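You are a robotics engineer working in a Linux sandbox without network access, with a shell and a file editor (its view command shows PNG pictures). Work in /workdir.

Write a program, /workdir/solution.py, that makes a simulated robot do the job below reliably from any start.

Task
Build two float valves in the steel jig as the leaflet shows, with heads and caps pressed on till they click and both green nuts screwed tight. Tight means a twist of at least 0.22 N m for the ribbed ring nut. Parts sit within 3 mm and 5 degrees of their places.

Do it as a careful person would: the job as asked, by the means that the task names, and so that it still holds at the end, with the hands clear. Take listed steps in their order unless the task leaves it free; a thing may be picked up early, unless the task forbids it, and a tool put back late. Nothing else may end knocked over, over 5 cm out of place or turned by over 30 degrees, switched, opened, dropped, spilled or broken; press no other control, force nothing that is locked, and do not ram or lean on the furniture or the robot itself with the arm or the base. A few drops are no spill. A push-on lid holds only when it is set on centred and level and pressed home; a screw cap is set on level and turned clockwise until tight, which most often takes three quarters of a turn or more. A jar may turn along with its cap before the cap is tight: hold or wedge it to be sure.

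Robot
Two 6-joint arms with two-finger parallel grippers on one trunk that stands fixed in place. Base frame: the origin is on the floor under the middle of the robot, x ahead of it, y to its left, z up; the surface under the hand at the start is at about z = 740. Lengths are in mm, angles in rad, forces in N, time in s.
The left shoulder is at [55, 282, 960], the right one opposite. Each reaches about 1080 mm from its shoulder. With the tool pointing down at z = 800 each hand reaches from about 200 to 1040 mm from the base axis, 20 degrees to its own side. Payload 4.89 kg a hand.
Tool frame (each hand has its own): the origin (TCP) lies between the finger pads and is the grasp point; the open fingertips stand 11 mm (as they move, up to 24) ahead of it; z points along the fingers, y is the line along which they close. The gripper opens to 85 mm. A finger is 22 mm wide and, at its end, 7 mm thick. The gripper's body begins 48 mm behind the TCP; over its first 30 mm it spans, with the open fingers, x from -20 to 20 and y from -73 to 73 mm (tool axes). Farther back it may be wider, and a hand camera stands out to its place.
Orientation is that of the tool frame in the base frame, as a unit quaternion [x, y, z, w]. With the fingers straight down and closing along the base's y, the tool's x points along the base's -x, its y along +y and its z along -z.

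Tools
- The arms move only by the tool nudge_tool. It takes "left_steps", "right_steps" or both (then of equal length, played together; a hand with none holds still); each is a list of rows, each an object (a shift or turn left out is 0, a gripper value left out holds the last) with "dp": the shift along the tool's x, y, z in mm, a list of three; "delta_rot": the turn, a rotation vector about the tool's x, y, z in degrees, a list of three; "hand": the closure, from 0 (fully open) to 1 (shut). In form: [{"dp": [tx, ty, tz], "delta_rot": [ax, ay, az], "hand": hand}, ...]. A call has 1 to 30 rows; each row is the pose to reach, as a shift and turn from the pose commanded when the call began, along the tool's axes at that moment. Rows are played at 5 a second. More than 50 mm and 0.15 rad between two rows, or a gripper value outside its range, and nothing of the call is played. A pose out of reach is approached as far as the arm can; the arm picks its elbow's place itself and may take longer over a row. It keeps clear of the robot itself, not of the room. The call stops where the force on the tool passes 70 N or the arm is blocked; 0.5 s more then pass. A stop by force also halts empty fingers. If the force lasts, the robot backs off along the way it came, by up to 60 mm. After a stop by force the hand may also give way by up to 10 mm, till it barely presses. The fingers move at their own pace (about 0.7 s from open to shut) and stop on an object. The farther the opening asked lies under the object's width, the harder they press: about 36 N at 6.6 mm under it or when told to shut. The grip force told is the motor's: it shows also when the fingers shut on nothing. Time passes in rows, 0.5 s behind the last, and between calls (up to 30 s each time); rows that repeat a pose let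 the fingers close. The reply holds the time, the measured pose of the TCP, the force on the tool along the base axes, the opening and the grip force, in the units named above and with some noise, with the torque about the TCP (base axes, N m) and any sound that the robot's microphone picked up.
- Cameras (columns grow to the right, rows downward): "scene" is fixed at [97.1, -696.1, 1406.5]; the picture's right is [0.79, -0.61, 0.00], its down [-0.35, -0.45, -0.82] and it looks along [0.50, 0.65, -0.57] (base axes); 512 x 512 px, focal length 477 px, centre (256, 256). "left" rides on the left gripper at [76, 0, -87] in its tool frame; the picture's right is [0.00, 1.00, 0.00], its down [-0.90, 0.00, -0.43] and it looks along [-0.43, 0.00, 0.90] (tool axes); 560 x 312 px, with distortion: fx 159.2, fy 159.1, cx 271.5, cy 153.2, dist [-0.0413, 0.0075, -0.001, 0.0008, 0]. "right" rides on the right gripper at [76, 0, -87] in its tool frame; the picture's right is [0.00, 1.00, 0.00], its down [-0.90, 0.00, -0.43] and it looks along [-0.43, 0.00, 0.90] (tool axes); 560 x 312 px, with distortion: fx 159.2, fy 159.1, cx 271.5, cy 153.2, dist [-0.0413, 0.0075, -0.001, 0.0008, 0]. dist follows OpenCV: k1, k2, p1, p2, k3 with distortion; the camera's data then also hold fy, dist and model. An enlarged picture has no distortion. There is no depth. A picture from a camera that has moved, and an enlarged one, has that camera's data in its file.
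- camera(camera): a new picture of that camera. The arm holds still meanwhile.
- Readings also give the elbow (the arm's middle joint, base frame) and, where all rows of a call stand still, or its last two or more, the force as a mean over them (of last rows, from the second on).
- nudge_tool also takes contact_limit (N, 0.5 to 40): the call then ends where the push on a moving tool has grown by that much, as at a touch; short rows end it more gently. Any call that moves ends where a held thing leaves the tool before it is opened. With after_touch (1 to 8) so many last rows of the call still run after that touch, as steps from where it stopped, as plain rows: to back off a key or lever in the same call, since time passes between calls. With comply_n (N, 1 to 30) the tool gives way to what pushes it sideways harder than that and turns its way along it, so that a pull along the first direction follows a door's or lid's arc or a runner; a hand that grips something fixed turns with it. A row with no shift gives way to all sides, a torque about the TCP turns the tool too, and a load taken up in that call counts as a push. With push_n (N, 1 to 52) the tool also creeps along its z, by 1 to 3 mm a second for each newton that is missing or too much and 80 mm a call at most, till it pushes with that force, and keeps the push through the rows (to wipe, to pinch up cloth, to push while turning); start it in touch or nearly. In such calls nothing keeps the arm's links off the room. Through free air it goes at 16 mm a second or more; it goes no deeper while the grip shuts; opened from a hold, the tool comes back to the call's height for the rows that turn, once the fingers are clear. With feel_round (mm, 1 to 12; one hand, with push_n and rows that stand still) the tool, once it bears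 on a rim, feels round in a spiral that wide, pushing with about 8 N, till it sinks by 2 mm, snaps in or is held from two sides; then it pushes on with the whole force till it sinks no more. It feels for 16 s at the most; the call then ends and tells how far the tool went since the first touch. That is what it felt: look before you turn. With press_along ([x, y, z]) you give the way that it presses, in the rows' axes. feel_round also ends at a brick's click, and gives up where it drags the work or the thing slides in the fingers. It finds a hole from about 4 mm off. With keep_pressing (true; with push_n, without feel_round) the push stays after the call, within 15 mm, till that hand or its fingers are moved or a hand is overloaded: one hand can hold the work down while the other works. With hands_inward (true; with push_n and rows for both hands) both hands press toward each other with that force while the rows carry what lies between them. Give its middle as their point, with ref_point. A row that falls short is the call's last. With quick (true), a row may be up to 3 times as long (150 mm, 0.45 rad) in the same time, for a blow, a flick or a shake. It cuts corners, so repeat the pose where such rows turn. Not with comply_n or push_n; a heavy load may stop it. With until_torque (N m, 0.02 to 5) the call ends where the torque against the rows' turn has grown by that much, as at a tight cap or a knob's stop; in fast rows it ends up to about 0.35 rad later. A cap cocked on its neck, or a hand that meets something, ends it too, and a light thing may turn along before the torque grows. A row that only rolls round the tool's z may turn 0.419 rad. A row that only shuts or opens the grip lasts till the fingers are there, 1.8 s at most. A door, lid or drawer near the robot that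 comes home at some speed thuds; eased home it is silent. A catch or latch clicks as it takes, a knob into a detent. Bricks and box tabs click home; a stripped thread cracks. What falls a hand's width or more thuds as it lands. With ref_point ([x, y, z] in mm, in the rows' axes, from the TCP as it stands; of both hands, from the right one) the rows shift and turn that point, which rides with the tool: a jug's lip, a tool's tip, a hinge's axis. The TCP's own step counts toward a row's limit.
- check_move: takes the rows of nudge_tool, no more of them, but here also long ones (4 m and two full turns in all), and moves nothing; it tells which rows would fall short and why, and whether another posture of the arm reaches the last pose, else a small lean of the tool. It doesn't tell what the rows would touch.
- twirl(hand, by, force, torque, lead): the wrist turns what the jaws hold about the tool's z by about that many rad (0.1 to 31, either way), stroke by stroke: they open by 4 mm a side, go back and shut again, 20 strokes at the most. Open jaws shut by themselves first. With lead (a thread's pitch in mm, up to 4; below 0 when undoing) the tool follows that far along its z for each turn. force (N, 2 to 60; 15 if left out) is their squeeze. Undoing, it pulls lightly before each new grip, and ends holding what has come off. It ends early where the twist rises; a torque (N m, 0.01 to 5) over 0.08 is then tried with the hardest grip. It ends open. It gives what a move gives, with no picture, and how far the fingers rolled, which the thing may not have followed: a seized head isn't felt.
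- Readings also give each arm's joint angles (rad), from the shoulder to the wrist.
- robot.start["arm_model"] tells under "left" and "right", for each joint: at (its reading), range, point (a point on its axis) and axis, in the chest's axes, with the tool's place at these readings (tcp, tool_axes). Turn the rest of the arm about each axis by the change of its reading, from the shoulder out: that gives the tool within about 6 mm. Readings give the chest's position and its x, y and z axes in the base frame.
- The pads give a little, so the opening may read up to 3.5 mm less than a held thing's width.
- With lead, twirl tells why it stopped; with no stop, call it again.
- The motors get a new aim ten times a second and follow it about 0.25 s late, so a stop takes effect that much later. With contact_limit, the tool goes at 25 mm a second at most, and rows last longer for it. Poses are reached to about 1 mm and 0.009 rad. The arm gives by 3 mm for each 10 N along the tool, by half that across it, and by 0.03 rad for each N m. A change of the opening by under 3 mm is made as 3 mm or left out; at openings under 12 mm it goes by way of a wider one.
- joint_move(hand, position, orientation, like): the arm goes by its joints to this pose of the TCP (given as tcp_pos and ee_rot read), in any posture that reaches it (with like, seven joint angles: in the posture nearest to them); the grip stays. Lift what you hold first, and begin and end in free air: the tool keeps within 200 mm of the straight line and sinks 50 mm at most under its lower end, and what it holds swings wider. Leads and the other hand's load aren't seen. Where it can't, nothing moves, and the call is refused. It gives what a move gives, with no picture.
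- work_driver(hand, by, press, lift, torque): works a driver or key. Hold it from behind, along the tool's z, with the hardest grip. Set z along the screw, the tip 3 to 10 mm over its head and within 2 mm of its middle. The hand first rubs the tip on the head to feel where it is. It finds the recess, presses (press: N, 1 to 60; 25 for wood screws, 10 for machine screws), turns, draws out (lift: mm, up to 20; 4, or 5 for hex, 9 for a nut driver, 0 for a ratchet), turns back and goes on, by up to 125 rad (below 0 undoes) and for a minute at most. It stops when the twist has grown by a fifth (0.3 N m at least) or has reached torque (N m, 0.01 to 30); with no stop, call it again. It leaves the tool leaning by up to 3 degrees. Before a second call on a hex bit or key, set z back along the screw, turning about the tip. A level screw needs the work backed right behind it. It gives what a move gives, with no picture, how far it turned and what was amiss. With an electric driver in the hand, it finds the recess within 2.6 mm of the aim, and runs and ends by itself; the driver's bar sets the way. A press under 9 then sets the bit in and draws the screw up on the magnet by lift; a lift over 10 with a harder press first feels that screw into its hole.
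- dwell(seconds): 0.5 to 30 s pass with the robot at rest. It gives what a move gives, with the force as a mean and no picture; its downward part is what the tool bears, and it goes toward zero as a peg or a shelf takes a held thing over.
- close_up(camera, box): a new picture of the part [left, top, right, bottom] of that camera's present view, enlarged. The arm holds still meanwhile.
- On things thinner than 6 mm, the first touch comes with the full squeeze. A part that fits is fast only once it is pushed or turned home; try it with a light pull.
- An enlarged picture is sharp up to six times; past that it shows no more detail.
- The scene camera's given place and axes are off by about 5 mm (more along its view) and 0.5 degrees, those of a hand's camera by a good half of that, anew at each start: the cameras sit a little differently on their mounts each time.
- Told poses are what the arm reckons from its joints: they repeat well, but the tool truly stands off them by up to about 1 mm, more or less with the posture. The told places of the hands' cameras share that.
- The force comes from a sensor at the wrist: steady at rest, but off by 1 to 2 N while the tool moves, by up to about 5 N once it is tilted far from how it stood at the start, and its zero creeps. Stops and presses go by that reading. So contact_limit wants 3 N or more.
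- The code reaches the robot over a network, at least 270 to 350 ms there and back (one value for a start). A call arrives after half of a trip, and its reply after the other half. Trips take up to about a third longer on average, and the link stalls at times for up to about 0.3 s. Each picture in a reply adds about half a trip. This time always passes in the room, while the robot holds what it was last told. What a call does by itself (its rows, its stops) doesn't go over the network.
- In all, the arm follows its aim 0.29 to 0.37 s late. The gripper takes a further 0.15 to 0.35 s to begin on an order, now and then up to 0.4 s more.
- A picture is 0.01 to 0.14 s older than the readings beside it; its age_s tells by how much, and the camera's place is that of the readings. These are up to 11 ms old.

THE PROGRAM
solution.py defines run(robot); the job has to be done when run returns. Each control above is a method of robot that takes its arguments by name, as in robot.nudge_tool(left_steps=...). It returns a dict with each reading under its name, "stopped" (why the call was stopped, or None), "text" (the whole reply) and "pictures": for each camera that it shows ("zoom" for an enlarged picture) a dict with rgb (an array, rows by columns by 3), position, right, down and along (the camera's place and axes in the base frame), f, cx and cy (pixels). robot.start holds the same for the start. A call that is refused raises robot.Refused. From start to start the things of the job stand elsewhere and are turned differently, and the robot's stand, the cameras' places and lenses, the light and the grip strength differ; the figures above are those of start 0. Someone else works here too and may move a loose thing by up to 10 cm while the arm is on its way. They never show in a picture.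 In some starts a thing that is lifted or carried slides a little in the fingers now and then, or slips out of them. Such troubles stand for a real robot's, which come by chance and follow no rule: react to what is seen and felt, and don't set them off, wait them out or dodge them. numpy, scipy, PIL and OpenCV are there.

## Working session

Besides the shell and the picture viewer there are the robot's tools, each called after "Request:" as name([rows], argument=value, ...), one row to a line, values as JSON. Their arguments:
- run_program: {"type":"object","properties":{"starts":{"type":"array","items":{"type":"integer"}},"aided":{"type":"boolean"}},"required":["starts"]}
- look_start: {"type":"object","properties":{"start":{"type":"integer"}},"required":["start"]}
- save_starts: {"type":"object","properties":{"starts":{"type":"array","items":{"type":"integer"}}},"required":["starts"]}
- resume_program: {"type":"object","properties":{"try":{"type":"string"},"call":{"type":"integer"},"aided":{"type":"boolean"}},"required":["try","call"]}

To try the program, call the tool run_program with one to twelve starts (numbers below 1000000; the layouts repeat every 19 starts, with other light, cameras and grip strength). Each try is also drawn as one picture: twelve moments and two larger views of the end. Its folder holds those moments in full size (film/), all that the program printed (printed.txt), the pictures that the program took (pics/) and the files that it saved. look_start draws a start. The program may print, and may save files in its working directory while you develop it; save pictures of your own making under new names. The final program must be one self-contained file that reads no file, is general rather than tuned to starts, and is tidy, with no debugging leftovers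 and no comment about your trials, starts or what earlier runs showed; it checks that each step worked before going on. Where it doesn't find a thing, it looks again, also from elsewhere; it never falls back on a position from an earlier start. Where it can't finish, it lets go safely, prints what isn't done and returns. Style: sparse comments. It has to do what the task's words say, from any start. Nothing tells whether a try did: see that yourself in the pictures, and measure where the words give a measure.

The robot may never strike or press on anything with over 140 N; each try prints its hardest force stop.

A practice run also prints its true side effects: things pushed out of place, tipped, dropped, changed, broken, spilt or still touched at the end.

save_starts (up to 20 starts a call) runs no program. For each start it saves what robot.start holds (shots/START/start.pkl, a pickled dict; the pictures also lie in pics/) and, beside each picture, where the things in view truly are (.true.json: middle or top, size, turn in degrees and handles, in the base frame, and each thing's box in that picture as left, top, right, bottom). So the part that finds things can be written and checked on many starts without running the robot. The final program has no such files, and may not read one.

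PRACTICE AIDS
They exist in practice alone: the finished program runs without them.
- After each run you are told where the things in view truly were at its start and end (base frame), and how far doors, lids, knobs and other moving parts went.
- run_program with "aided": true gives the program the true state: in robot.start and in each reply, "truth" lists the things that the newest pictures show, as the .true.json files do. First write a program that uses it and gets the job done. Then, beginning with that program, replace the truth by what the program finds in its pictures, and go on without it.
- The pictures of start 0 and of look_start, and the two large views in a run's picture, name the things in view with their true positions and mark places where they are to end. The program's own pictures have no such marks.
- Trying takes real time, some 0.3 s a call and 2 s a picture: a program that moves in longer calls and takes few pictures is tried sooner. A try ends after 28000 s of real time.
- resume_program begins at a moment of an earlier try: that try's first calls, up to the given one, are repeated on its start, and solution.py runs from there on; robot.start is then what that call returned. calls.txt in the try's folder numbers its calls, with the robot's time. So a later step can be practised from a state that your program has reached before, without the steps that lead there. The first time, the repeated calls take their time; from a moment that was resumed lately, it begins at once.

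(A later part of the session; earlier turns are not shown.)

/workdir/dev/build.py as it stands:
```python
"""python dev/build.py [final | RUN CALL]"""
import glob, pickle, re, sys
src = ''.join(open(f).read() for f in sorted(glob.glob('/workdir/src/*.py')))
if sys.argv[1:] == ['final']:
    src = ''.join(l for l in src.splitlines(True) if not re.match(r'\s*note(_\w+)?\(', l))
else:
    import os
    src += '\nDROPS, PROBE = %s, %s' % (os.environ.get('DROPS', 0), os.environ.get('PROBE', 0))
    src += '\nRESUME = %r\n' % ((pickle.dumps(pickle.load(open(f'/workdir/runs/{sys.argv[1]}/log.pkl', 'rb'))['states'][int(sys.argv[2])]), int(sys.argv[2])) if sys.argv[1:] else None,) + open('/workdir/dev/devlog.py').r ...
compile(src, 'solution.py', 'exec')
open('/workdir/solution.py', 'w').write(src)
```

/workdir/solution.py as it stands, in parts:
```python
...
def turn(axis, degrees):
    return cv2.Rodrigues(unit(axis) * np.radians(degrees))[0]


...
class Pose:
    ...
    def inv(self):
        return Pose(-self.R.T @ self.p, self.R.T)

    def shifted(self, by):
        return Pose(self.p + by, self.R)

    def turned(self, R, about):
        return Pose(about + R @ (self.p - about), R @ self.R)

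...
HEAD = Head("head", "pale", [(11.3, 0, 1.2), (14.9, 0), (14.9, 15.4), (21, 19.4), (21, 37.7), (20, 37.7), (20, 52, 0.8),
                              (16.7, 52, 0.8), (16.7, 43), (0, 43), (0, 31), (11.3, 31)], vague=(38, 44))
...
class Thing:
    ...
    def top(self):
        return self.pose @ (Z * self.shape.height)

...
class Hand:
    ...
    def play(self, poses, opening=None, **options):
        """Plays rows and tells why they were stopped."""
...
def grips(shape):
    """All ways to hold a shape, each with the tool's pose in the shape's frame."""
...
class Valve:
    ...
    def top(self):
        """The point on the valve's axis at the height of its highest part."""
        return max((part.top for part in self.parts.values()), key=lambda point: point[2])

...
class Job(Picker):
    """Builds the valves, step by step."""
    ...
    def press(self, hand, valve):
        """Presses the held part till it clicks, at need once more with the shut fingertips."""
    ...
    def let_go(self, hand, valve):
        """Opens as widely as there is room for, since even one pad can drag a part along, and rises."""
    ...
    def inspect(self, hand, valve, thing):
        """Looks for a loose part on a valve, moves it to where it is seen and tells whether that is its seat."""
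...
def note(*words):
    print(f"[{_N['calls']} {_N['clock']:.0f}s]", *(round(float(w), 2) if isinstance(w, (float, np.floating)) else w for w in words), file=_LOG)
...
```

```bash
cd /workdir && cut -c1-150 runs/054_start118/log.txt
```

```text
[703 1056s]     reply left [659.4  19.9 977.7] F [ 0.7 -1.2 -0.6] open 41.2 stopped in row 10 (left hand): the force on the tool changed by as much as
[703 1056s]     reply right [ 589.1 -368.9 1051.4] F [-0.2  0.7 -0.2] open 60.3 stopped in row 10 (left hand): the force on the tool changed by as muc
[703 1056s]     reply left [660.   20.6 977.6] F [ 0.7 -1.2 -0.6] open 41.2 stopped in row 10 (left hand): the force on the tool changed by as much as
[703 1056s]     reply right [ 590.2 -368.4 1050.9] F [-0.2  0.7 -0.2] open 60.3 stopped in row 10 (left hand): the force on the tool changed by as muc
[703 1056s]    try 24
[705 1060s]    press 1.5 [658.9  20.4 976.2] [ 1.2 -1.4 -0.3]
[706 1061s]    press 3.0 [659.3  20.4 975. ] [ 1.1 -1.2  0.4]
[707 1063s]    press 4.5 [659.3  20.5 975. ] [ 1.1 -0.5  4. ]
[708 1064s]    press 6.0 [659.5  20.5 975. ] [ 0.8 -0.8  6. ]
[709 1066s]    press 7.5 [659.7  20.6 974.9] [ 0.7 -0.7  8.2]
[710 1067s]    press 9.0 [659.7  20.4 974.6] [ 0.2 -0.4 10.7]
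[711 1068s]    press 10.5 [659.8  20.4 974.2] [ 0.  -0.3 13.5]
[712 1070s]    press 12.0 [659.4  20.5 973.8] [ 0.7  0.5 15.2]
[713 1071s]    press 13.5 [659.7  20.5 973.4] [-0.4  0.  17.1]
[714 1073s]    press 15.0 [660.   20.4 973.1] [-0.7  0.2 19.3]
[715 1074s]     reply left [660.1  20.6 969.2] F [-0.1  0.2 15.2] open 41.2  snap
[715 1074s]    press 16.5 [660.1  20.6 969.2] [-0.1  0.2 15.2]
[718 1079s] let go left [659.3  20.5 969.1] 13.6 [ 0.5 -0.9  0.4]
[719 1081s] clicked True
[720 1081s] way left [array([ 680.,   66., 1024.])]
[723 1083s] way left [array([ 680.,  -24., 1024.])]
[725 1086s]   fit 0 inspect head [660.5  21.  934.9] tilt 0.18 support 0.65 latest 0.65
[725 1086s] inspect head left [-0.1 -0.3 -0.1] 0.65 free [ 0.1 -0.  -0.6] 1.02 0.67
[725 1086s] STATE
[725 1086s] END cpu 1.93 real 38.99 MB 106
```

```bash
cd /workdir && cat > /tmp/exp.py <<'EOF'

def _build(self):
    valve = self.valves[0]; hand = self.hands[0]
    self.hands[1].aim = self.hands[1].pose; self.hands[1].held = None
    hand.grip = grips(HEAD)[0]
    self.loose = [t for t in self.loose if t.shape is not HEAD]
    hand.held = Thing(HEAD, hand.pose.inv() @ Pose([659.3, -29.5, 910.7], turn(Z, -90))); hand.width = hand.opening
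    start = Pose([659.3, -29.9, 974.6], hand.pose.R)
    hand.aim = start.shifted(-Z * 13.5)
    hand.play([start.shifted(-Z * 3.6)] * 2)
    thing = hand.load
    note('clicked', self.press(hand, valve))
    self.loose.append(thing)
    self.inspect(hand, valve, thing)
Job.build = _build
Job.clear_away = lambda self: None
EOF
python dev/build.py 049_start111 645 && cat /tmp/exp.py >> solution.py
```

```text
(no output)
```

Request:
resume_program(try="049_start111", call=727)

```text
start 111: the program ran to its end; ended at 1242 s after 183 calls; force stops 0; side effects: none; picture: runs/055_start111/film.png
truly, at the start (base frame, mm): riser tube middle [803.0, 290.0, 831.0], turned 53.0 degrees; height collar middle [696.0, 160.0, 758.0], turned 90.0 degrees; float guard middle [723.0, 223.0, 764.0], turned 83.0 degrees; ring float middle [803.0, 88.0, 771.0], turned 2.0 degrees; inlet filter middle [594.0, 70.0, 768.0], turned 120.0 degrees; rubber diaphragm middle [509.0, 148.0, 747.0], turned 63.0 degrees; pilot insert middle [644.0, 213.0, 759.0], turned -102.0 degrees; riser tube middle [611.0, -476.0, 831.0], turned 131.0 degrees; height collar middle [680.0, -360.0, 758.0], turned -90.0 degrees; float guard middle [782.0, -350.0, 764.0], turned 32.0 degrees; ring float middle [796.0, -455.0, 771.0], turned 137.0 degrees; inlet filter middle [518.0, -308.0, 748.0], turned -112.0 degrees; rubber diaphragm middle [544.0, -462.0, 751.0], turned -104.0 degrees; pilot insert middle [595.0, -334.0, 759.0], turned -90.0 degrees; spout head middle [665.0, 78.0, 763.0], turned 140.0 degrees; ribbed ring nut middle [685.0, 312.0, 754.0], turned 40.0 degrees
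truly, at the end (base frame, mm): riser tube middle [660.0, -30.0, 842.0], turned 88.0 degrees; height collar middle [661.0, -30.0, 818.0], turned 81.0 degrees; float guard middle [661.0, -30.0, 848.0], turned 84.0 degrees; ring float middle [659.0, -30.0, 859.0], turned 5.0 degrees; rubber diaphragm middle [509.0, 148.0, 747.0], turned 63.0 degrees; pilot insert middle [644.0, 213.0, 759.0], turned -102.0 degrees; riser tube middle [660.0, -150.0, 842.0], turned 148.0 degrees; height collar middle [660.0, -149.0, 818.0], turned -54.0 degrees; float guard middle [660.0, -150.0, 848.0], turned 45.0 degrees; ring float middle [661.0, -149.0, 859.0], turned 134.0 degrees; inlet filter middle [660.0, -150.0, 917.0], turned 111.0 degrees; rubber diaphragm middle [544.0, -462.0, 751.0], turned -104.0 degrees; pilot insert middle [595.0, -334.0, 759.0], turned -90.0 degrees; spout head middle [665.0, 78.0, 763.0], turned 140.0 degrees; ribbed ring nut middle [685.0, 312.0, 754.0], turned 40.0 degrees; dust cap middle [647.0, 157.0, 754.0], turned 37.0 degrees
The left valve isn't done: it lacks the head; it lacks the diaphragm; it lacks the insert; it lacks the nut; it lacks the cap.
The right valve isn't done: it lacks the head; it lacks the diaphragm; it lacks the insert; it lacks the nut; it lacks the cap.
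```

```bash
cd /workdir && cut -c1-150 runs/055_start111/log.txt
```

```text
[646 1004s]    try 24
[648 1006s]    press 1.5 [659.1 -30.  971. ] [-0.1  0.   2.8]
[649 1008s]    press 3.0 [659.2 -30.  971. ] [-0.4  0.3  4.5]
[650 1009s]    press 4.5 [659.2 -29.9 971. ] [-0.6  0.6  8.5]
[651 1011s]    press 6.0 [659.2 -30.1 971. ] [-0.8  1.2 12.4]
[652 1012s]    press 7.5 [659.1 -29.8 971. ] [-0.3  0.9 14. ]
[653 1013s]    press 9.0 [658.9 -30.  971. ] [ 0.   1.2 16.3]
[654 1015s]    press 10.5 [658.9 -29.9 971. ] [-0.2  1.7 20. ]
[655 1016s]    press 12.0 [659.  -29.8 971. ] [-0.7  1.9 22.9]
[656 1017s]    press 13.5 [658.8 -29.6 971. ] [ 0.9  1.6 25. ]
[657 1019s]    try 16
[659 1021s]    press 1.5 [658.4 -32.8 971.2] [0.7 0.2 3.1]
[660 1022s]    press 3.0 [658.4 -32.9 971.2] [0.6 0.2 6.5]
[661 1024s]    press 4.5 [658.5 -32.8 971.1] [0.6 0.  8.4]
[662 1025s]    press 6.0 [658.4 -32.5 971.1] [ 1.1  0.1 12.1]
[663 1026s]    press 7.5 [659.  -32.6 971.3] [ 0.5  0.1 14.2]
[664 1028s]    press 9.0 [659.  -32.2 971.3] [ 0.5  0.  18.2]
[665 1029s]    try 16
[667 1032s]    press 1.5 [658.9 -27.5 971. ] [0.4 0.6 3.2]
[668 1033s]    press 3.0 [658.6 -27.8 971. ] [0.6 1.3 6.7]
[669 1034s]    press 4.5 [659.1 -27.4 970.9] [-0.3  1.4  8.6]
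[670 1036s]    press 6.0 [658.8 -27.8 970.9] [ 0.5  1.9 10.5]
[671 1037s]    press 7.5 [659.1 -27.5 970.9] [-0.9  2.  14.1]
[672 1039s]    press 9.0 [658.9 -27.8 970.9] [ 0.1  2.2 16.3]
[673 1040s]    try 16
[675 1043s]    press 1.5 [661.3 -30.1 971. ] [0.3 0.1 1.8]
[676 1044s]    press 3.0 [661.3 -30.1 971. ] [-0.2  0.5  6. ]
[677 1045s]    press 4.5 [661.4 -30.1 971. ] [-0.4  0.7  7.5]
[678 1047s]    press 6.0 [661.6 -30.1 971. ] [-0.6  1.  11.5]
[679 1048s]    press 7.5 [661.2 -29.6 971. ] [-0.4  1.  13.6]
[680 1049s]    press 9.0 [661.5 -29.7 971. ] [-0.5  1.6 17.7]
[681 1051s]    try 16
[683 1053s]    press 1.5 [656.2 -29.6 971. ] [-0.2 -0.7  2.7]
[684 1054s]    press 3.0 [656.4 -29.7 971. ] [ 0.1 -0.3  6.7]
[685 1056s]    press 4.5 [656.8 -29.8 971.1] [0.  0.2 8.2]
[686 1057s]    press 6.0 [656.7 -30.2 971.1] [ 0.3  1.5 12.2]
[687 1059s]    press 7.5 [656.8 -29.6 971.1] [ 1.1  0.2 13.8]
[688 1060s]    press 9.0 [657.  -30.1 971.1] [ 0.8  1.5 17.7]
[689 1061s]    try 16
[691 1064s]    press 1.5 [659.9 -31.6 971.1] [ 0.7 -0.3  2.7]
[692 1065s]    press 3.0 [660.1 -31.7 971.1] [0.2 0.  6.3]
[693 1067s]    press 4.5 [660.3 -31.7 971.1] [0.3 0.2 8.6]
[694 1068s]    press 6.0 [660.4 -31.8 971.3] [ 0.3  0.5 12.6]
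[695 1069s]    press 7.5 [660.3 -31.3 971.2] [ 0.4  0.1 14.2]
[696 1071s]    press 9.0 [660.4 -31.3 971.2] [ 0.4  0.8 17.3]
[697 1072s]    try 16
[699 1074s]    press 1.5 [656.5 -28.1 971.5] [-0.3  0.   2.7]
[700 1076s]    press 3.0 [656.7 -28.  971.5] [0.  0.3 6.4]
[701 1077s]    press 4.5 [657.3 -28.3 971.2] [0.3 0.1 8.1]
[702 1078s]    press 6.0 [657.5 -28.4 971.2] [ 0.4  0.3 11.6]
[703 1080s]    press 7.5 [657.1 -28.5 971.2] [ 1.2  0.2 13.7]
[704 1081s]    press 9.0 [657.6 -28.3 971.1] [ 1.4  1.  16.3]
[705 1082s]    press 10.5 [657.5 -28.3 971.1] [ 1.3  1.4 18.5]
[706 1084s]    try 16
[708 1086s]    press 1.5 [659.8 -28.4 971.4] [0.3 0.6 2.3]
[709 1088s]    press 3.0 [659.7 -28.2 971.3] [-0.3  0.6  6.3]
[710 1089s]    press 4.5 [659.8 -28.1 971.3] [-0.3  1.   8.1]
[711 1090s]    press 6.0 [659.4 -28.5 971.3] [ 0.3  1.7 11.7]
[712 1092s]    press 7.5 [659.6 -28.2 971.2] [-0.4  1.8 14. ]
[713 1093s]    press 9.0 [659.7 -28.2 971.2] [-0.7  2.1 18.1]
[714 1094s]    try 16
[716 1097s]    press 1.5 [656.3 -32.2 971.6] [ 0.2 -0.3  3.9]
[717 1098s]    press 3.0 [656.6 -32.3 971.8] [0.4 0.  5.5]
[718 1100s]    press 4.5 [656.8 -31.9 971.8] [0.6 0.4 9.3]
[719 1101s]    press 6.0 [657.  -32.1 971.8] [ 0.8  0.5 11.2]
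[720 1103s]    press 7.5 [657.2 -31.6 971.8] [ 1.1  0.5 13.4]
[721 1104s]    press 9.0 [657.1 -31.8 971.8] [ 1.2  0.7 17.2]
[722 1105s]    try 30
[724 1108s]    press 1.5 [658.3 -29.9 971.7] [0.7 0.3 3.4]
[725 1109s]    press 3.0 [658.4 -29.8 971.6] [0.5 0.3 7.3]
[726 1110s]    press 4.5 [658.6 -29.7 971.6] [0.5 0.7 8.9]
[727 1112s]    press 6.0 [658.4 -30.3 971.6] [ 0.8  0.7 10.7]
[728 1113s]    press 7.5 [658.7 -30.1 971.2] [ 0.  1. 14.]
[729 1114s]    press 9.0 [658.7 -29.8 971.2] [ 0.5  1.  15.5]
[730 1116s]    press 10.5 [658.7 -30.3 971.2] [ 0.3  1.6 19.6]
[731 1117s]    press 12.0 [658.7 -29.6 971.2] [ 0.6  1.7 21.5]
[732 1118s]    press 13.5 [658.8 -30.2 971.2] [ 0.1  2.6 25.8]
[733 1120s]    press 15.0 [658.7 -30.  971.2] [ 1.2  2.1 27.6]
[734 1121s]    press 16.5 [658.7 -30.  971.1] [ 1.6  2.6 31.5]
[735 1122s]    try 16
[737 1125s]    press 1.5 [658.3 -33.  971.8] [ 0.1 -0.7  2.9]
[738 1126s]    press 3.0 [658.1 -33.1 971.8] [ 0.4 -0.1  6.5]
[739 1128s]    press 4.5 [658.4 -33.2 971.7] [0.3 0.4 8.5]
[740 1129s]    press 6.0 [658.3 -32.9 971.7] [ 0.5  0.  12. ]
[741 1130s]    press 7.5 [658.9 -33.2 971.6] [ 0.2  0.7 14. ]
[742 1132s]    press 9.0 [658.5 -33.3 971.6] [ 0.9  0.7 17.5]
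[743 1133s]    try 16
[745 1136s]    press 1.5 [658.  -27.7 971.6] [0.1 0.5 1.6]
[746 1137s]    press 3.0 [658.  -27.6 971.6] [0.2 0.4 4.6]
[747 1138s]    press 4.5 [658.2 -27.7 971.5] [0.7 0.9 7.7]
[748 1140s]    press 6.0 [658.1 -28.2 971.4] [0.8 1.3 9.7]
[749 1141s]    press 7.5 [658.8 -27.9 971.2] [ 0.7  1.8 12.9]
[750 1142s]    press 9.0 [658.3 -27.6 971.2] [ 1.2  1.6 15.2]
[751 1144s]    try 16
[753 1146s]    press 1.5 [660.3 -29.8 971.3] [0.1 0.1 3. ]
[754 1148s]    press 3.0 [660.3 -29.8 971.3] [-0.6  0.4  6.7]
[755 1149s]    press 4.5 [660.4 -29.8 971.3] [-0.8  0.9  8.9]
[756 1150s]    press 6.0 [660.5 -29.7 971.3] [-1.1  0.9 12.5]
[757 1152s]    press 7.5 [660.7 -29.7 971.3] [-1.3  1.  14.1]
[758 1153s]    press 9.0 [660.7 -30.  971.3] [-1.   1.2 18.4]
[759 1154s]    try 16
[761 1157s]    press 1.5 [655.4 -30.3 971.6] [ 0.6 -0.2  2.8]
[762 1158s]    press 3.0 [655.5 -30.2 971.6] [0.3 0.4 6.8]
[763 1160s]    press 4.5 [655.8 -30.2 971.5] [0.5 0.5 8.4]
[764 1161s]    press 6.0 [656.3 -30.1 971.3] [ 0.4  0.9 12.1]
[765 1162s]    press 7.5 [656.4 -30.5 971.3] [ 1.1  1.5 13.9]
[766 1164s]    press 9.0 [656.  -30.3 971.3] [ 1.4  1.4 17.2]
[767 1165s]    try 16
[769 1168s]    press 1.5 [660.1 -32.  971.4] [ 0.7 -0.3  2.5]
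[770 1169s]    press 3.0 [660.2 -32.1 971.4] [0.4 0.1 6.3]
[771 1170s]    press 4.5 [659.9 -31.6 971.4] [ 1.3 -0.5  7.9]
[772 1172s]    press 6.0 [659.8 -32.3 971.5] [ 1.3  0.9 11.8]
[773 1173s]    press 7.5 [659.9 -31.7 971.4] [ 1.5  0.5 13.6]
[774 1174s]    press 9.0 [660.1 -31.6 971.4] [ 0.9  0.2 18. ]
[775 1176s]    try 16
[777 1178s]    press 1.5 [656.4 -28.4 971.7] [0.4 0.5 3. ]
[778 1180s]    press 3.0 [656.2 -28.3 971.7] [0.5 0.7 6.3]
[779 1181s]     SHORT left [ 1.3 -0.2 -4.8] [0.2 0.3 0.1] F [0.2 1.  7.8] q [ 4.6  6.2 12.  18.4 15.5  4.6] | 
[779 1181s]    press 4.5 [656.2 -28.4 971.7] [0.2 1.  7.8]
[780 1182s]    press 6.0 [658.1 -28.4 971.5] [-1.5  1.8 21.2]
[781 1184s]    try 16
[783 1186s]    press 1.5 [660.7 -29.1 971.2] [0.  1.1 9.9]
[784 1188s]    press 3.0 [660.5 -28.9 971.2] [-0.7  1.7 13.9]
[785 1189s]    press 4.5 [660.7 -29.  971.2] [-0.9  1.6 15.9]
[786 1190s]    press 6.0 [660.8 -29.  971.2] [-1.   2.1 19.7]
[787 1192s]    press 7.5 [660.6 -28.6 971.1] [-1.2  1.9 20.7]
[788 1193s]    press 9.0 [661.1 -28.8 971.1] [-1.6  2.6 24.9]
[789 1194s]    try 16
[791 1197s]    press 1.5 [657.2 -32.8 971.6] [ 0.7 -1.1 11.9]
[792 1198s]    press 3.0 [657.3 -32.8 971.7] [ 1.2 -0.8 15.5]
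[793 1200s]    press 4.5 [657.4 -32.9 971.7] [ 0.7 -0.3 17.5]
[794 1201s]    press 6.0 [657.4 -33.2 971.8] [ 0.7  0.1 20.7]
[795 1202s]    press 7.5 [658.4 -32.9 971.5] [ 0.8  0.1 22.6]
[796 1204s]    press 9.0 [658.2 -32.7 971.5] [ 0.9  0.  26. ]
[797 1205s]    press 10.5 [658.4 -33.1 971.5] [-0.1  0.7 28.2]
[798 1206s]    try 40
[800 1209s]    press 1.5 [659.4 -30.2 971.3] [-0.9  1.  11.2]
[801 1210s]    press 3.0 [659.1 -30.  971.2] [ 0.3  0.6 13.7]
[802 1212s]    press 4.5 [659.1 -30.6 971.3] [-0.3  1.5 17.6]
[803 1213s]    press 6.0 [659.2 -30.1 971.2] [-0.3  1.1 19.2]
[804 1214s]    press 7.5 [659.2 -30.2 971.2] [-0.9  1.7 23.1]
[805 1216s]    press 9.0 [659.3 -30.7 971.2] [-1.   2.  24.8]
[806 1217s]    press 10.5 [659.4 -30.3 971.2] [-1.4  2.  28.8]
[807 1218s]    press 12.0 [659.2 -30.4 971.2] [-0.4  1.9 30.8]
[808 1219s]    press 13.5 [659.5 -30.1 971.2] [-1.5  2.  34. ]
[809 1221s]    press 15.0 [659.3 -30.4 971.1] [-1.1  2.2 36.2]
[810 1222s]    press 16.5 [659.6 -30.6 971.1] [-1.1  2.4 39.4]
[811 1223s]    press 18.0 [659.9 -31.  970.9] [-0.6  2.7 41.2]
[812 1225s]     reply left [660.1 -30.5 970.7] F [-0.6  2.2 42.3] open 40.8  snap
[812 1225s]    press 19.5 [660.1 -30.5 970.7] [-0.6  2.2 42.3]
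[815 1230s] let go left [659.4 -30.9 970.8] 13.6 [ 0.  -0.5  0.1]
[816 1232s] clicked True
[817 1232s] way left [array([ 679.,   16., 1018.])]
[820 1234s] way left [array([ 679.,  -74., 1018.])]
[822 1236s]   fit 0 inspect head [660.2 -28.3 935.1] tilt 0.15 support 0.48 latest 0.49
[822 1236s] inspect head left [1.3 0.9 0.1] 0.48 free [-0.3 -0.2  0.6] 4.58 0.7
[823 1236s] way left [array([ 659.,  -29., 1018.])]
[826 1239s] way left [array([ 634.,    6., 1028.])]
[827 1242s]     SHORT left [ 0.7 -0.8  4.9] [-0.3 -0.1 -0.1] F [-0.2 -1.   0.3] q [ 4.4  5.2 12.2 17.3 15.8  4.4] | 
[828 1242s]   fit 1 inspect head [660.2 -28.3 935.1] tilt 0.4 support 0.48 latest 0.46
[828 1242s] inspect head left [1.2 0.8 0.1] 0.48 free [-0.3 -0.1  0.8] 4.26 0.71
[828 1242s] STATE
[828 1242s] END cpu 2.95 real 373.77 MB 113
```

```bash
cd /workdir && cat > /tmp/exp.py <<'EOF'

def _build(self):
    valve = self.valves[0]; hand = self.hands[0]
    self.hands[1].aim = self.hands[1].pose; self.hands[1].held = None
    hand.grip = grips(HEAD)[0]
    self.loose = [t for t in self.loose if t.shape is not HEAD]
    hand.held = Thing(HEAD, hand.pose.inv() @ Pose([659.3, -29.5, 910.7], turn(Z, -90))); hand.width = hand.opening
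    start = Pose([659.3, -29.9, 974.6], hand.pose.R)
    hand.aim = start.shifted(-Z * 13.5)
    hand.play([start.shifted(-Z * 17)] * 3); note('pressed', hand.pose.p, hand.force)
    rest = Pose([*start.p[:2], hand.pose.p[2]], start.R)
    for around in (270, 90, 0, 180, 135, 225):
        if "snap" in hand.sounds:
            break
        hand.play([Pose([*hand.aim.p[:2], rest.p[2] + 1], hand.aim.R)] * 2)
        lean = turn(Z, around) @ X
        tilted = rest.turned(turn(np.cross(Z, lean), 2.5), np.r_[valve.top[:2], 860])
        hand.play([tilted.shifted(Z)] * 3)
        note('tilted', around, hand.pose.p, hand.force, hand.torque * 100)
        for d in (3, 6, 9):
            if "snap" not in hand.sounds:
                hand.play([tilted.shifted(-Z * d)] * 2)
        note("   press", d, hand.pose.p, hand.force, hand.sounds)
    hand.play([Pose([*start.p[:2], hand.pose.p[2]], start.R)] * 3)
    note('straight', hand.pose.p, hand.force)
    thing = hand.load
    self.let_go(hand, valve)
    self.loose.append(thing)
    self.inspect(hand, valve, thing)
Job.build = _build
Job.clear_away = lambda self: None
EOF
python dev/build.py 049_start111 645 && cat /tmp/exp.py >> solution.py
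```

```text
(no output)
```

Request:
resume_program(try="049_start111", call=727)

```text
start 111: the program ran to its end; ended at 1049 s after 35 calls; force stops 0; side effects: none; picture: runs/056_start111/film.png
truly, at the start (base frame, mm): riser tube middle [803.0, 290.0, 831.0], turned 53.0 degrees; height collar middle [696.0, 160.0, 758.0], turned 90.0 degrees; float guard middle [723.0, 223.0, 764.0], turned 83.0 degrees; ring float middle [803.0, 88.0, 771.0], turned 2.0 degrees; inlet filter middle [594.0, 70.0, 768.0], turned 120.0 degrees; rubber diaphragm middle [509.0, 148.0, 747.0], turned 63.0 degrees; pilot insert middle [644.0, 213.0, 759.0], turned -102.0 degrees; riser tube middle [611.0, -476.0, 831.0], turned 131.0 degrees; height collar middle [680.0, -360.0, 758.0], turned -90.0 degrees; float guard middle [782.0, -350.0, 764.0], turned 32.0 degrees; ring float middle [796.0, -455.0, 771.0], turned 137.0 degrees; inlet filter middle [518.0, -308.0, 748.0], turned -112.0 degrees; rubber diaphragm middle [544.0, -462.0, 751.0], turned -104.0 degrees; pilot insert middle [595.0, -334.0, 759.0], turned -90.0 degrees; spout head middle [665.0, 78.0, 763.0], turned 140.0 degrees; ribbed ring nut middle [685.0, 312.0, 754.0], turned 40.0 degrees
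truly, at the end (base frame, mm): riser tube middle [660.0, -30.0, 842.0], turned 87.0 degrees; height collar middle [660.0, -30.0, 818.0], turned 80.0 degrees; float guard middle [660.0, -30.0, 848.0], turned 83.0 degrees; ring float middle [659.0, -30.0, 859.0], turned 4.0 degrees; rubber diaphragm middle [509.0, 148.0, 747.0], turned 63.0 degrees; pilot insert middle [644.0, 213.0, 759.0], turned -102.0 degrees; riser tube middle [660.0, -150.0, 842.0], turned 148.0 degrees; height collar middle [660.0, -149.0, 818.0], turned -54.0 degrees; float guard middle [660.0, -150.0, 848.0], turned 45.0 degrees; ring float middle [661.0, -149.0, 859.0], turned 134.0 degrees; inlet filter middle [660.0, -150.0, 917.0], turned 111.0 degrees; rubber diaphragm middle [544.0, -462.0, 751.0], turned -104.0 degrees; pilot insert middle [595.0, -334.0, 759.0], turned -90.0 degrees; spout head middle [665.0, 78.0, 763.0], turned 140.0 degrees; ribbed ring nut middle [685.0, 312.0, 754.0], turned 40.0 degrees; dust cap middle [647.0, 157.0, 754.0], turned 37.0 degrees
The left valve isn't done: it lacks the head; it lacks the diaphragm; it lacks the insert; it lacks the nut; it lacks the cap.
The right valve isn't done: it lacks the head; it lacks the diaphragm; it lacks the insert; it lacks the nut; it lacks the cap.
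```

```bash
cd /workdir && cut -c1-150 runs/056_start111/log.txt | grep -v way
```

```text
[646 1004s] pressed [659.1 -30.1 971. ] [-0.6  2.2 25.5]
[648 1007s] tilted 270 [658.4 -34.9 971.8] [ 0.4 -0.4 -1.5] [-8. 14.  2.]
[651 1011s]    press 9 [658.9 -34.5 971.3] [-0.1  0.6 16. ] []
[653 1014s] tilted 90 [658.4 -25.  971.7] [ 0.   0.4 -1.3] [19. -5.  0.]
[656 1018s]    press 9 [658.7 -25.7 970.7] [ 0.5 -1.6 16.7] []
[658 1021s] tilted 0 [663.4 -30.  971.7] [ 1.  -0.4 -1.1] [-2.  7.  0.]
[661 1025s]    press 9 [663.4 -30.5 971.2] [-0.9  0.4 17.2] []
[663 1027s] tilted 180 [653.1 -29.8 971.4] [ 1.3 -0.1 -1.1] [ 1. 16.  2.]
[666 1032s]    press 9 [654.1 -30.3 971.3] [ 1.4 -0.3 16.1] []
[668 1034s] tilted 135 [654.9 -26.6 972.3] [ 0.6  0.6 -0.7] [ 8. -7. -2.]
[671 1038s]     reply left [655.8 -27.1 969.4] F [ 1.4  0.1 13.8] open 40.8  snap
[671 1038s]    press 9 [655.8 -27.1 969.4] [ 1.4  0.1 13.8] ['snap']
[672 1040s] straight [658.7 -30.2 969.4] [-0.4 -0.7  0. ]
[673 1042s] let go left [658.7 -30.  969.4] 13.6 [-0.4  0.  -0.2]
[680 1048s]   fit 0 inspect head [658.9 -28.6 935. ] tilt 0.26 support 0.67 latest 0.66
[680 1048s] inspect head left [-0.1  0.6 -0. ] 0.67 free [-0.1 -0.1 -0.2] 1.52 0.68
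[680 1048s] STATE
[680 1048s] END cpu 1.89 real 69.25 MB 106
```

```bash
cd /workdir && sed -n 1,164p src/50_plan.py
```

```text
# The width that the pads meet, the place on the part's axis, and how far the fingertips reach past it.
HOLDS = {
    TUBE: {"top": [(22, 170, 28)], "side": [(22, h, 9) for h in (100, 118, 82, 66)], "bottom": [(20.8, 0, 25)]},
    COLLAR: {"top": [(33.8, 24, 16)], "side": [(33.8, 12, 10)]},
    GUARD: {"top": [(57, 36, 18)], "side": [(57, 18, 12)], "bottom": [(57, 0, 18)]},
    FLOAT: {"top": [(48.6, 50, 16)], "side": [(48.6, 15, 12)], "bottom": [(48.6, 0, 16)]},
    FILTER: {"top": [(12.4, 44, 9)], "side": [(13.2, h, 5.5) for h in (17, 9, 1)], "bottom": [(13.2, 0, 16)]},
    HEAD: {"top": [(40, 52, 13)], "side": [(40, 50, 10), (42, 30, 10)], "bottom": [(29.8, 0, 12)]},
    DIAPHRAGM: {"top": [(11.5, 13.7, 8)], "side": [(31.8, 2, 8)], "bottom": [(31.8, 0, 5)]},
    INSERT: {"top": [(22, 27, 16)], "side": [(37, 0, 10)], "bottom": [(37, 0, 10)]},
    NUT: {"top": [(49.4, 16, 13)], "side": [(49.4, 8, 12)], "bottom": [(49.4, 0, 12)]},
    CAP: {"top": [(28.8, 17, 13)], "side": [(28.8, 8, 9)], "bottom": [(28.8, 0, 12)]},
}
# Makeshift holds, which only serve to lay a part down where there is more room.
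for part in PARTS[1:]:
    HOLDS[part].update(slant=HOLDS[part]["top"], ends=[(part.height, part.height / 2, 5.5)])
HOLDS[FILTER]["corner"] = [(13.2, 17, 0.5)]
# The tool's lean from the part's axis, its roll, and what that costs.
STANCES = {
    "top": [(0, 0, 0)],
    "slant": [(lean, roll, 62 + lean) for lean in (12, 24, 36, 48) for roll in (0, 180)],
    "side": [(lean, roll, cost + roll / 3) for lean, cost in ((90, 100), (75, 103), (60, 120), (105, 120), (120, 145))
             for roll in (0, 180)],
    "bottom": [(180, 0, 220)] + [(180 - lean, roll, 250 + lean) for lean in (15, 30, 45) for roll in (0, 180)],
    "ends": [(90, 90, 300), (90, -90, 300)],
    "corner": [(lean, roll, 320) for lean in (55, 65, 115, 125) for roll in (0, 180)],
}
Grip = namedtuple("Grip", "kind width depth pose cost opening")
CRUISE = JIG_TOP + 15


@lru_cache(maxsize=None)
def grips(shape):
    """All ways to hold a shape, each with the tool's pose in the shape's frame."""
    found = []
    for kind, holds in HOLDS[shape].items():
        for (rank, (width, height, full)), (lean, roll, cost) in product(enumerate(holds), STANCES[kind]):
            for depth, around in product((full, 0.68 * full), range(0, 360, 10 if lean % 180 else 6)):
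                R = turn(Z, around) @ turn(Y, -lean) @ DOWN @ turn(Z, roll)
                pose = Pose(Z * height, R).back(tip_ahead(width) - depth)
                plain = shape is not HEAD and (kind == "side" or lean % 180 == 0)
                if plain or gripper(round(width + 4)).distance(pose.inv() @ shape.cloud[::3]).min() > 0:
                    own = cost + 6 * rank + 18 * (depth < full)
                    found += [Grip(kind, width, depth, pose, own + more, width + slack) for slack, more in ((13, 0), (7, 12))]
    return found


def yaw_of(R):
    return heading(-(swing(R[:, 2], -Z) @ R)[:, 0])


def lowest(pose, opening, held=None):
    points = gripper(round(opening)).cloud
    points = np.vstack([points, held.cloud]) if held else points
    return (points @ pose.R[2]).min() + pose.p[2]


class Room:
    """What a hand has to keep clear of: things, and balls that cover the other arm."""
    FAR = 30

    def __init__(self, hand, things, balls):
        self.hand, self.balls = hand, balls
        self.tree = cKDTree(np.vstack([thing.cloud for thing in things]), balanced_tree=False, compact_nodes=False)

    def gap(self, pose, opening, held=None):
        """How near the gripper, and what it holds, come to anything."""
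        body, back = gripper(round(opening)), pose.inv()
        near = back @ self.tree.data[self.tree.query_ball_point(pose @ [10, 0, -75], 115 + self.FAR)]
        gap = min(body.distance(near).min(initial=self.FAR), body.distance(back @ self.balls).min() - Chain.RADIUS)
        if held:
            gap = min(gap, self.tree.query(pose @ held.cloud[::7], distance_upper_bound=self.FAR)[0].min())
        return gap

    def arm_gap(self, q):
        balls = self.hand.chain.balls(q)
        gaps = (self.tree.query(balls, distance_upper_bound=Chain.RADIUS + self.FAR)[0].min(), balls[:, 2].min() - MAT,
                norm(balls[:, None] - self.balls, axis=-1).min() - Chain.RADIUS, TRUNK.distance(balls).min())
        return min(gaps) - Chain.RADIUS

    def passable(self, goals, opening):
        """Whether the way through the goals is free; it may be narrow only over its ends."""
        hand, q = self.hand, self.hand.q
        try:
            poses = [pose for leg in hand.route(goals, 20) for pose in leg]
        except OutOfReach:
            return False
        ends = [(end.p[:2], min(self.gap(end, opening, hand.held) - 1.5, 6)) for end in (hand.aim, goals[-1])]
        for pose in poses:
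            margin = min(18, *(gap + 0.25 * norm(pose.p[:2] - place) for place, gap in ends))
            q = hand.chain.solve(pose, q)
            if q is None or self.gap(pose, opening, hand.held) < margin or self.arm_gap(q) < 5:
                return False
        return True

    def ways(self, goal, opening, middle):
        """The free ways to a pose, the plainest first."""
        for vias in detours(self.hand.aim, goal, middle, lambda pose: lowest(pose, opening, self.hand.held)):
            goals = [via for via, last in zip(vias, [self.hand.aim] + vias) if not same(via, last) and not same(via, goal)]
            if self.passable(goals + [goal], opening):
                yield goals + [goal]

    def best_grip(self, thing, extra=lambda grip, pose: 0):
        """The cheapest grip on a thing that the hand can reach from above, with its whole cost."""
        floor = MAT if thing.cloud[:, 2].min() > MAT - 2.5 else TABLE
        options = []
        for grip in grips(thing.shape):
            if -thing.pose.R[2] @ grip.pose.axis > np.cos(np.radians(55)):
                pose = thing.pose @ grip.pose
                cost = grip.cost + 0.02 * angle(pose.axis, -Z) ** 2 + 0.06 * abs(yaw_of(pose.R)) + extra(grip, pose)
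                options.append((cost, grip, pose))
        best, least = None, np.inf
        for cost, grip, pose in sorted(options, key=lambda option: option[0]):
            if cost >= least:
                break
            tips = min(lowest(pose, opening) for opening in (grip.width, grip.opening))
            gap = self.gap(pose, grip.opening)
            cost += 4 * max(MAT + 1 - tips, 0) + 6 * max(9 - gap, 0)
            if tips < floor + 0.3 or gap < 1 or cost >= least:
                continue
            above = [pose.back(by) for by in (15, 30, 50, approach(thing, grip))]
            cost += 8 * max(min(gap, 9) - min(self.gap(step, grip.opening) for step in above), 0)
            postures = [self.hand.chain.posture(step) for step in (pose, above[-1].back(15))] if cost < least else [None]
            if all(q is not None and self.arm_gap(q) > 8 for q in postures):
                best, least = grip, cost
        return best, least


def approach(thing, grip):
    """How far back from a grip the fingertips are well clear of the thing."""
    if grip.kind in ("side", "ends", "corner"):
        return grip.depth + thing.shape.radius + 30
    return tip_ahead(grip.opening) - (grip.pose.inv() @ thing.shape.cloud)[:, 2].min() + 30


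def squared(pose, grip):
    """A part's pose in the tool after the pads have pushed it square and into the middle."""
    axis = unit(pose.axis * (Y if grip.kind == "ends" else X + Z))
    return Pose([pose.p[0], grip.pose.inv().p[1], pose.p[2]], swing(pose.axis, axis) @ pose.R)


def same(a, b):
    return norm(a.p - b.p) < 1 and norm(a.R - b.R) < 0.01


def detours(start, goal, middle, bottom):
    """Ways between two poses: straight; up, across and down; nearer to the middle; and then at random."""
    if min(bottom(start), bottom(goal)) > CRUISE or norm(goal.p - start.p) < 110:
        yield []
    base = max(end.p[2] + CRUISE - bottom(end) for end in (start, goal))
    for pull in (0, 0.3, 0.6):
        for z in np.arange(max(base, min(start.p[2], goal.p[2])), 1190, 35):
            a, b = (Pose([*end.p[:2] + pull * (middle - end.p)[:2], z if pull else max(z, end.p[2])], end.R)
                    for end in (start, goal))
            yield from ([a, b], [a, Pose(b.p, a.R), b], [a, Pose(a.p, b.R), b])
    rng = np.random.default_rng(0)
    for spread in np.linspace(30, 130, 200):
        a, b = (end.shifted(rng.normal(0, spread, 3) + Z * spread / 2) for end in (start, goal))
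        c = Pose(middle + rng.normal(0, spread, 3), down(yaw_of(goal.R)))
        vias = [a, c, b] if rng.random() < 0.5 else [a, b]
        if min(via.p[2] for via in vias) > base:
            yield vias
```

```bash
cd /workdir && cat src/25_fit.py; grep -n "STATE\|set on filter\|off centre" runs/049_start111/log.txt | cut -c1-120 | sed -n 8,40p
```

```text
class Thing:
    def __init__(self, shape, pose):
        self.shape, self.pose = shape, pose
        self.support = self.expected = self.latest = 0

    @property
    def middle(self):
        return self.pose @ self.shape.middle

    @property
    def top(self):
        return self.pose @ (Z * self.shape.height)

    @property
    def cloud(self):
        return self.pose @ self.shape.cloud

    @property
    def tilt(self):
        return angle(self.pose.axis, Z)

    @property
    def yaw(self):
        return heading(self.pose.R[:, 0])

    def copy(self):
        return Thing(self.shape, self.pose)

    def stood_on(self, point):
        return Thing(self.shape, Pose(point, turn(Z, self.yaw)))

    def distance(self, points):
        return self.shape.distance(self.pose.inv() @ points)

    def neighbours(self, things):
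        return [other for other in things if other is not self and other.distance(self.middle) < self.shape.size + 50]

    def nearest(self, points, rays, begin, step):
        """How near to the body, or how deep into it, each ray from a point comes."""
        along = dot(self.middle - points, rays)
        half = np.sqrt(np.maximum(self.shape.size ** 2 + along ** 2 - norm(self.middle - points, axis=1) ** 2, 0))
        first = np.maximum(along - half, begin)
        meets = along + half > first
        gaps = np.full(len(points), np.inf)
        if meets.any():
            back = self.pose.inv()
            steps = first[meets, None] + np.arange(0, (along + half - first)[meets].max(), step)
            local = (back @ points[meets])[:, None] + (rays[meets] @ back.R.T)[:, None] * steps[..., None]
            gaps[meets] = self.shape.distance(local.astype(np.float32)).min(1)
        return gaps


class Edges:
    """The edges of a thing that a view should show."""

    def __init__(self, thing, view, others):
        self.thing, self.view = thing, view
        eye = view.camera.p
        rows = thing.shape.edges(thing.pose.inv() @ eye)
        rows = rows[view.shows(thing.pose @ rows[:, :3], 5)]
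        fingers = Thing(gripper(round(view.opening), False), view.tool)
        for body, depth, step in [(thing, -0.35, 1), (fingers, 0.8, 4)] + [(other, 0.3, 2) for other in others]:
            points = thing.pose @ rows[:, :3]
            rows = rows[body.nearest(points, unit(eye - points), 0.5, step) > depth]
        self.points, self.tangents, outward, self.play = rows[:, :3], rows[:, 3:6], rows[:, 6:9], rows[:, 9]
        points = thing.pose @ self.points
        across = unit(np.cross(points - eye, self.tangents @ thing.pose.R.T))
        side = np.sign(dot(across, outward @ thing.pose.R.T))
        across *= np.where(side < 0, -1, 1)[:, None]
        beside = points + across
        self.outline = (side != 0) & (thing.nearest(beside, unit(beside - eye), -2 * thing.shape.size, 1.5) > 0)
        self.across = across @ thing.pose.R

    def __len__(self):
        return len(self.points)

    def contrast(self, shifts):
        """How plainly the edges show, for each shift of the thing."""
        view, pose = self.view, self.thing.pose
        points = pose @ self.points + shifts[:, None]
        inner, outer = (view.project(points + k * self.across @ pose.R.T) for k in (-0.9, 0.9))
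        step = norm(sample(view.tones, inner) - sample(view.tones, outer), axis=-1)
        share = view.share(self.thing.shape.colour)
        drop = np.maximum(sample(share, inner) - sample(share, outer), 0)
        return (step / (step + 0.1) + drop * self.outline).sum(1)

    def match(self, reach):
        """Looks for each edge up to `reach` mm beside its place."""
        view, pose = self.view, self.thing.pose
        points = pose @ self.points
        pixels = view.project(points)
        along = unit(view.project(pose @ (self.points + 0.1 * self.tangents)) - pixels)
        normals = along[:, ::-1] * [1, -1]
        scale = dot(view.project(pose @ (self.points + self.across)) - pixels, normals)
        self.normals, self.scale = normals * np.sign(scale)[:, None], np.maximum(np.abs(scale), 0.2)
        self.width = np.maximum(reach * self.scale, 1.8)
        offsets = np.arange(-np.ceil(self.width.max()) - 3, np.ceil(self.width.max()) + 4)
        lines = pixels[:, None] + self.normals[:, None] * offsets[:, None]
        tones = sum(sample(view.tones, lines + k * along[:, None]) for k in (-1.5, 0, 1.5)) / 3
        steps = norm(tones[:, 2:] - tones[:, :-2], axis=-1)
        before, step, after = steps[:, :-2], steps[:, 1:-1], steps[:, 2:]
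        share = sample(view.share(self.thing.shape.colour), lines)
        inside = np.maximum(share[:, :-4], share[:, 1:-3])
        drop = np.clip(inside - share[:, 4:], 0, 1)
        fitting = np.where(self.outline[:, None], 0.15 + 0.25 * inside + 0.6 * drop, 1)
        offsets = offsets[2:-2] + np.clip((after - before) / (2 * np.maximum(2 * step - before - after, 1e-6)), -1, 1)
        plain = ramp(step, 0.012, 0.05) * (step >= before) * (step > after)
        merit = plain * fitting * step / (step + 0.08) * np.exp(-(offsets / self.width[:, None]) ** 2)
        best = np.arange(len(points)), merit.argmax(1)
        self.goals = pixels + self.normals * offsets[best][:, None]
        self.trust = plain[best] * np.sqrt(fitting[best]) * (np.abs(offsets[best]) < 1.3 * self.width)

    def misses(self):
        return dot(self.goals - self.view.project(self.thing.pose @ self.points), self.normals)

    def equations(self):
        """Weighted misses, and how they change with the thing's pose and with the camera's."""
        camera, points = self.view.camera, self.thing.pose @ self.points
        local = camera.inv() @ points
        pull = np.c_[self.normals, -dot(self.normals, local[:, :2]) / local[:, 2]] * self.view.f / local[:, 2:]
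        world = pull @ camera.R.T
        misses = self.misses()
        weights = self.trust / np.hypot(0.35, self.play * self.scale) / (1 + (2.2 * misses / self.width) ** 2)
        weights *= 0.4 / np.sqrt(1 + len(self) / 200)
        slopes = np.c_[world, np.cross(points - self.thing.middle, world), -pull, -np.cross(local, pull)]
        return slopes * weights[:, None], misses * weights

    def support(self):
        near = np.exp(-(self.misses() / np.hypot(1.1, 2 * self.play * self.scale)) ** 2) * self.trust
        weights = np.where(self.outline, 1, 0.5)
        return near @ weights, weights.sum()


def slide(thing, views, shifts, others=()):
    """Moves a thing by that one of the shifts which suits the views best."""
    seen = [edges for edges in (Edges(thing, view, others) for view in views) if len(edges)]
    if seen:
        thing.pose = thing.pose.shifted(shifts[sum(edges.contrast(shifts) for edges in seen).argmax()])
    return thing


def plainness(thing, views, others, usual=0.6):
    """How much plainer than usual a thing's edges show, in sum."""
    seen = [Edges(thing, view, others) for view in views]
    return sum(edges.contrast(np.zeros((1, 3)))[0] - usual * len(edges) for edges in seen if len(edges))


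def grid(*spans):
    return np.stack(np.meshgrid(*spans), -1).reshape(-1, len(spans)).astype(float)


def level_shifts(reach):
    span = np.arange(-reach, reach + 0.1, 1.2)
    return grid(span, span, [0])


def fit(thing, views, others=(), reach=5, freedom=(10, 10, 10, 20, 20, 20), frame=np.eye(3), remount=None):
    """Moves a thing till its edges lie on those in the views. `freedom` tells in mm and degrees
    how far it may be off along the axes of `frame`; `remount` also adjusts that hand's camera."""
    firmness = 1 / np.r_[freedom[:3], np.radians(freedom[3:]), [3] * 3, np.radians([0.4] * 3)]
    axes = np.eye(12)
    axes[:3, :3] = axes[3:6, 3:6] = frame.T
    count = 12 if remount else 6
    prior = (firmness[:, None] * axes)[:count, :count]
    moved, seen = np.zeros(count), []
    reaches = [reach] + [r for r in (9, 6, 4, 2.5, 1.5) if r <= reach] + [0.9, 0.9]
    for stage, reach in enumerate(reaches):
        if stage % 2 == 0:
            seen = [edges for edges in (Edges(thing, view, others) for view in views) if len(edges) > 8]
        if not seen:
            thing.support = thing.latest = 0
            return thing
        for edges in seen:
            edges.match(reach)
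        for _ in range(3):
            slopes, misses = (np.concatenate(part) for part in zip(*(edges.equations() for edges in seen)))
            slopes = slopes[:, :count]
            step = np.linalg.solve(slopes.T @ slopes + prior.T @ prior, slopes.T @ misses - prior.T @ prior @ moved)
            moved += step
            thing.pose = thing.pose.turned(spin(step[3:6]), thing.middle).shifted(step[:3])
            if remount:
                remount.mount = remount.mount @ Pose(step[6:9], spin(step[9:]))
    found, expected = np.transpose([edges.support() for edges in seen])
    thing.expected = expected.sum()
    thing.support, thing.latest = found.sum() / (thing.expected + 5), found[-1] / (expected[-1] + 5)
    return thing
174:[368 499s] STATE
196:[412 562s] STATE
217:[454 619s] STATE
239:[497 678s] STATE
254:[527 722s] set on filter left bottom [659.1 -29.6 896.5] seat 895 drop -1.0 [-0.1 -0.2  5.9]
257:[529 724s] off centre [ 98.8 -40.4] 0.53 0.66
261:[532 728s] off centre [  3. -37.] 0.5 0.62
265:[535 732s] off centre [ 7.8 -6.7] 0.5 0.62
273:[543 740s] off centre [-66.2  -6.7] 0.53 0.77
274:[543 740s] STATE
301:[606 834s] set on filter right bottom [ 658.9 -147.7  895.4] seat 895 drop -1.0 [ 0.6 -0.1  2.3]
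304:[608 835s] off centre [38.6 80.9] 0.5 0.6
308:[611 839s] off centre [58.6 -4.5] 0.54 0.55
312:[614 843s] off centre [-19.4   0. ] 0.53 0.56
320:[622 852s] off centre [-33.9 -12. ] 0.48 0.76
321:[622 852s] STATE
333:[645 886s] STATE
396:[749 1025s] STATE
450:[845 1204s] STATE
464:[868 1244s] STATE
471:[876 1258s] STATE
484:[897 1295s] STATE
516:[954 1366s] STATE
544:[1002 1424s] STATE
551:[1011 1434s] STATE
563:[1035 1460s] STATE
595:[1090 1521s] STATE
602:[1099 1531s] STATE
614:[1123 1558s] STATE
626:[1147 1584s] STATE
638:[1171 1610s] STATE
```

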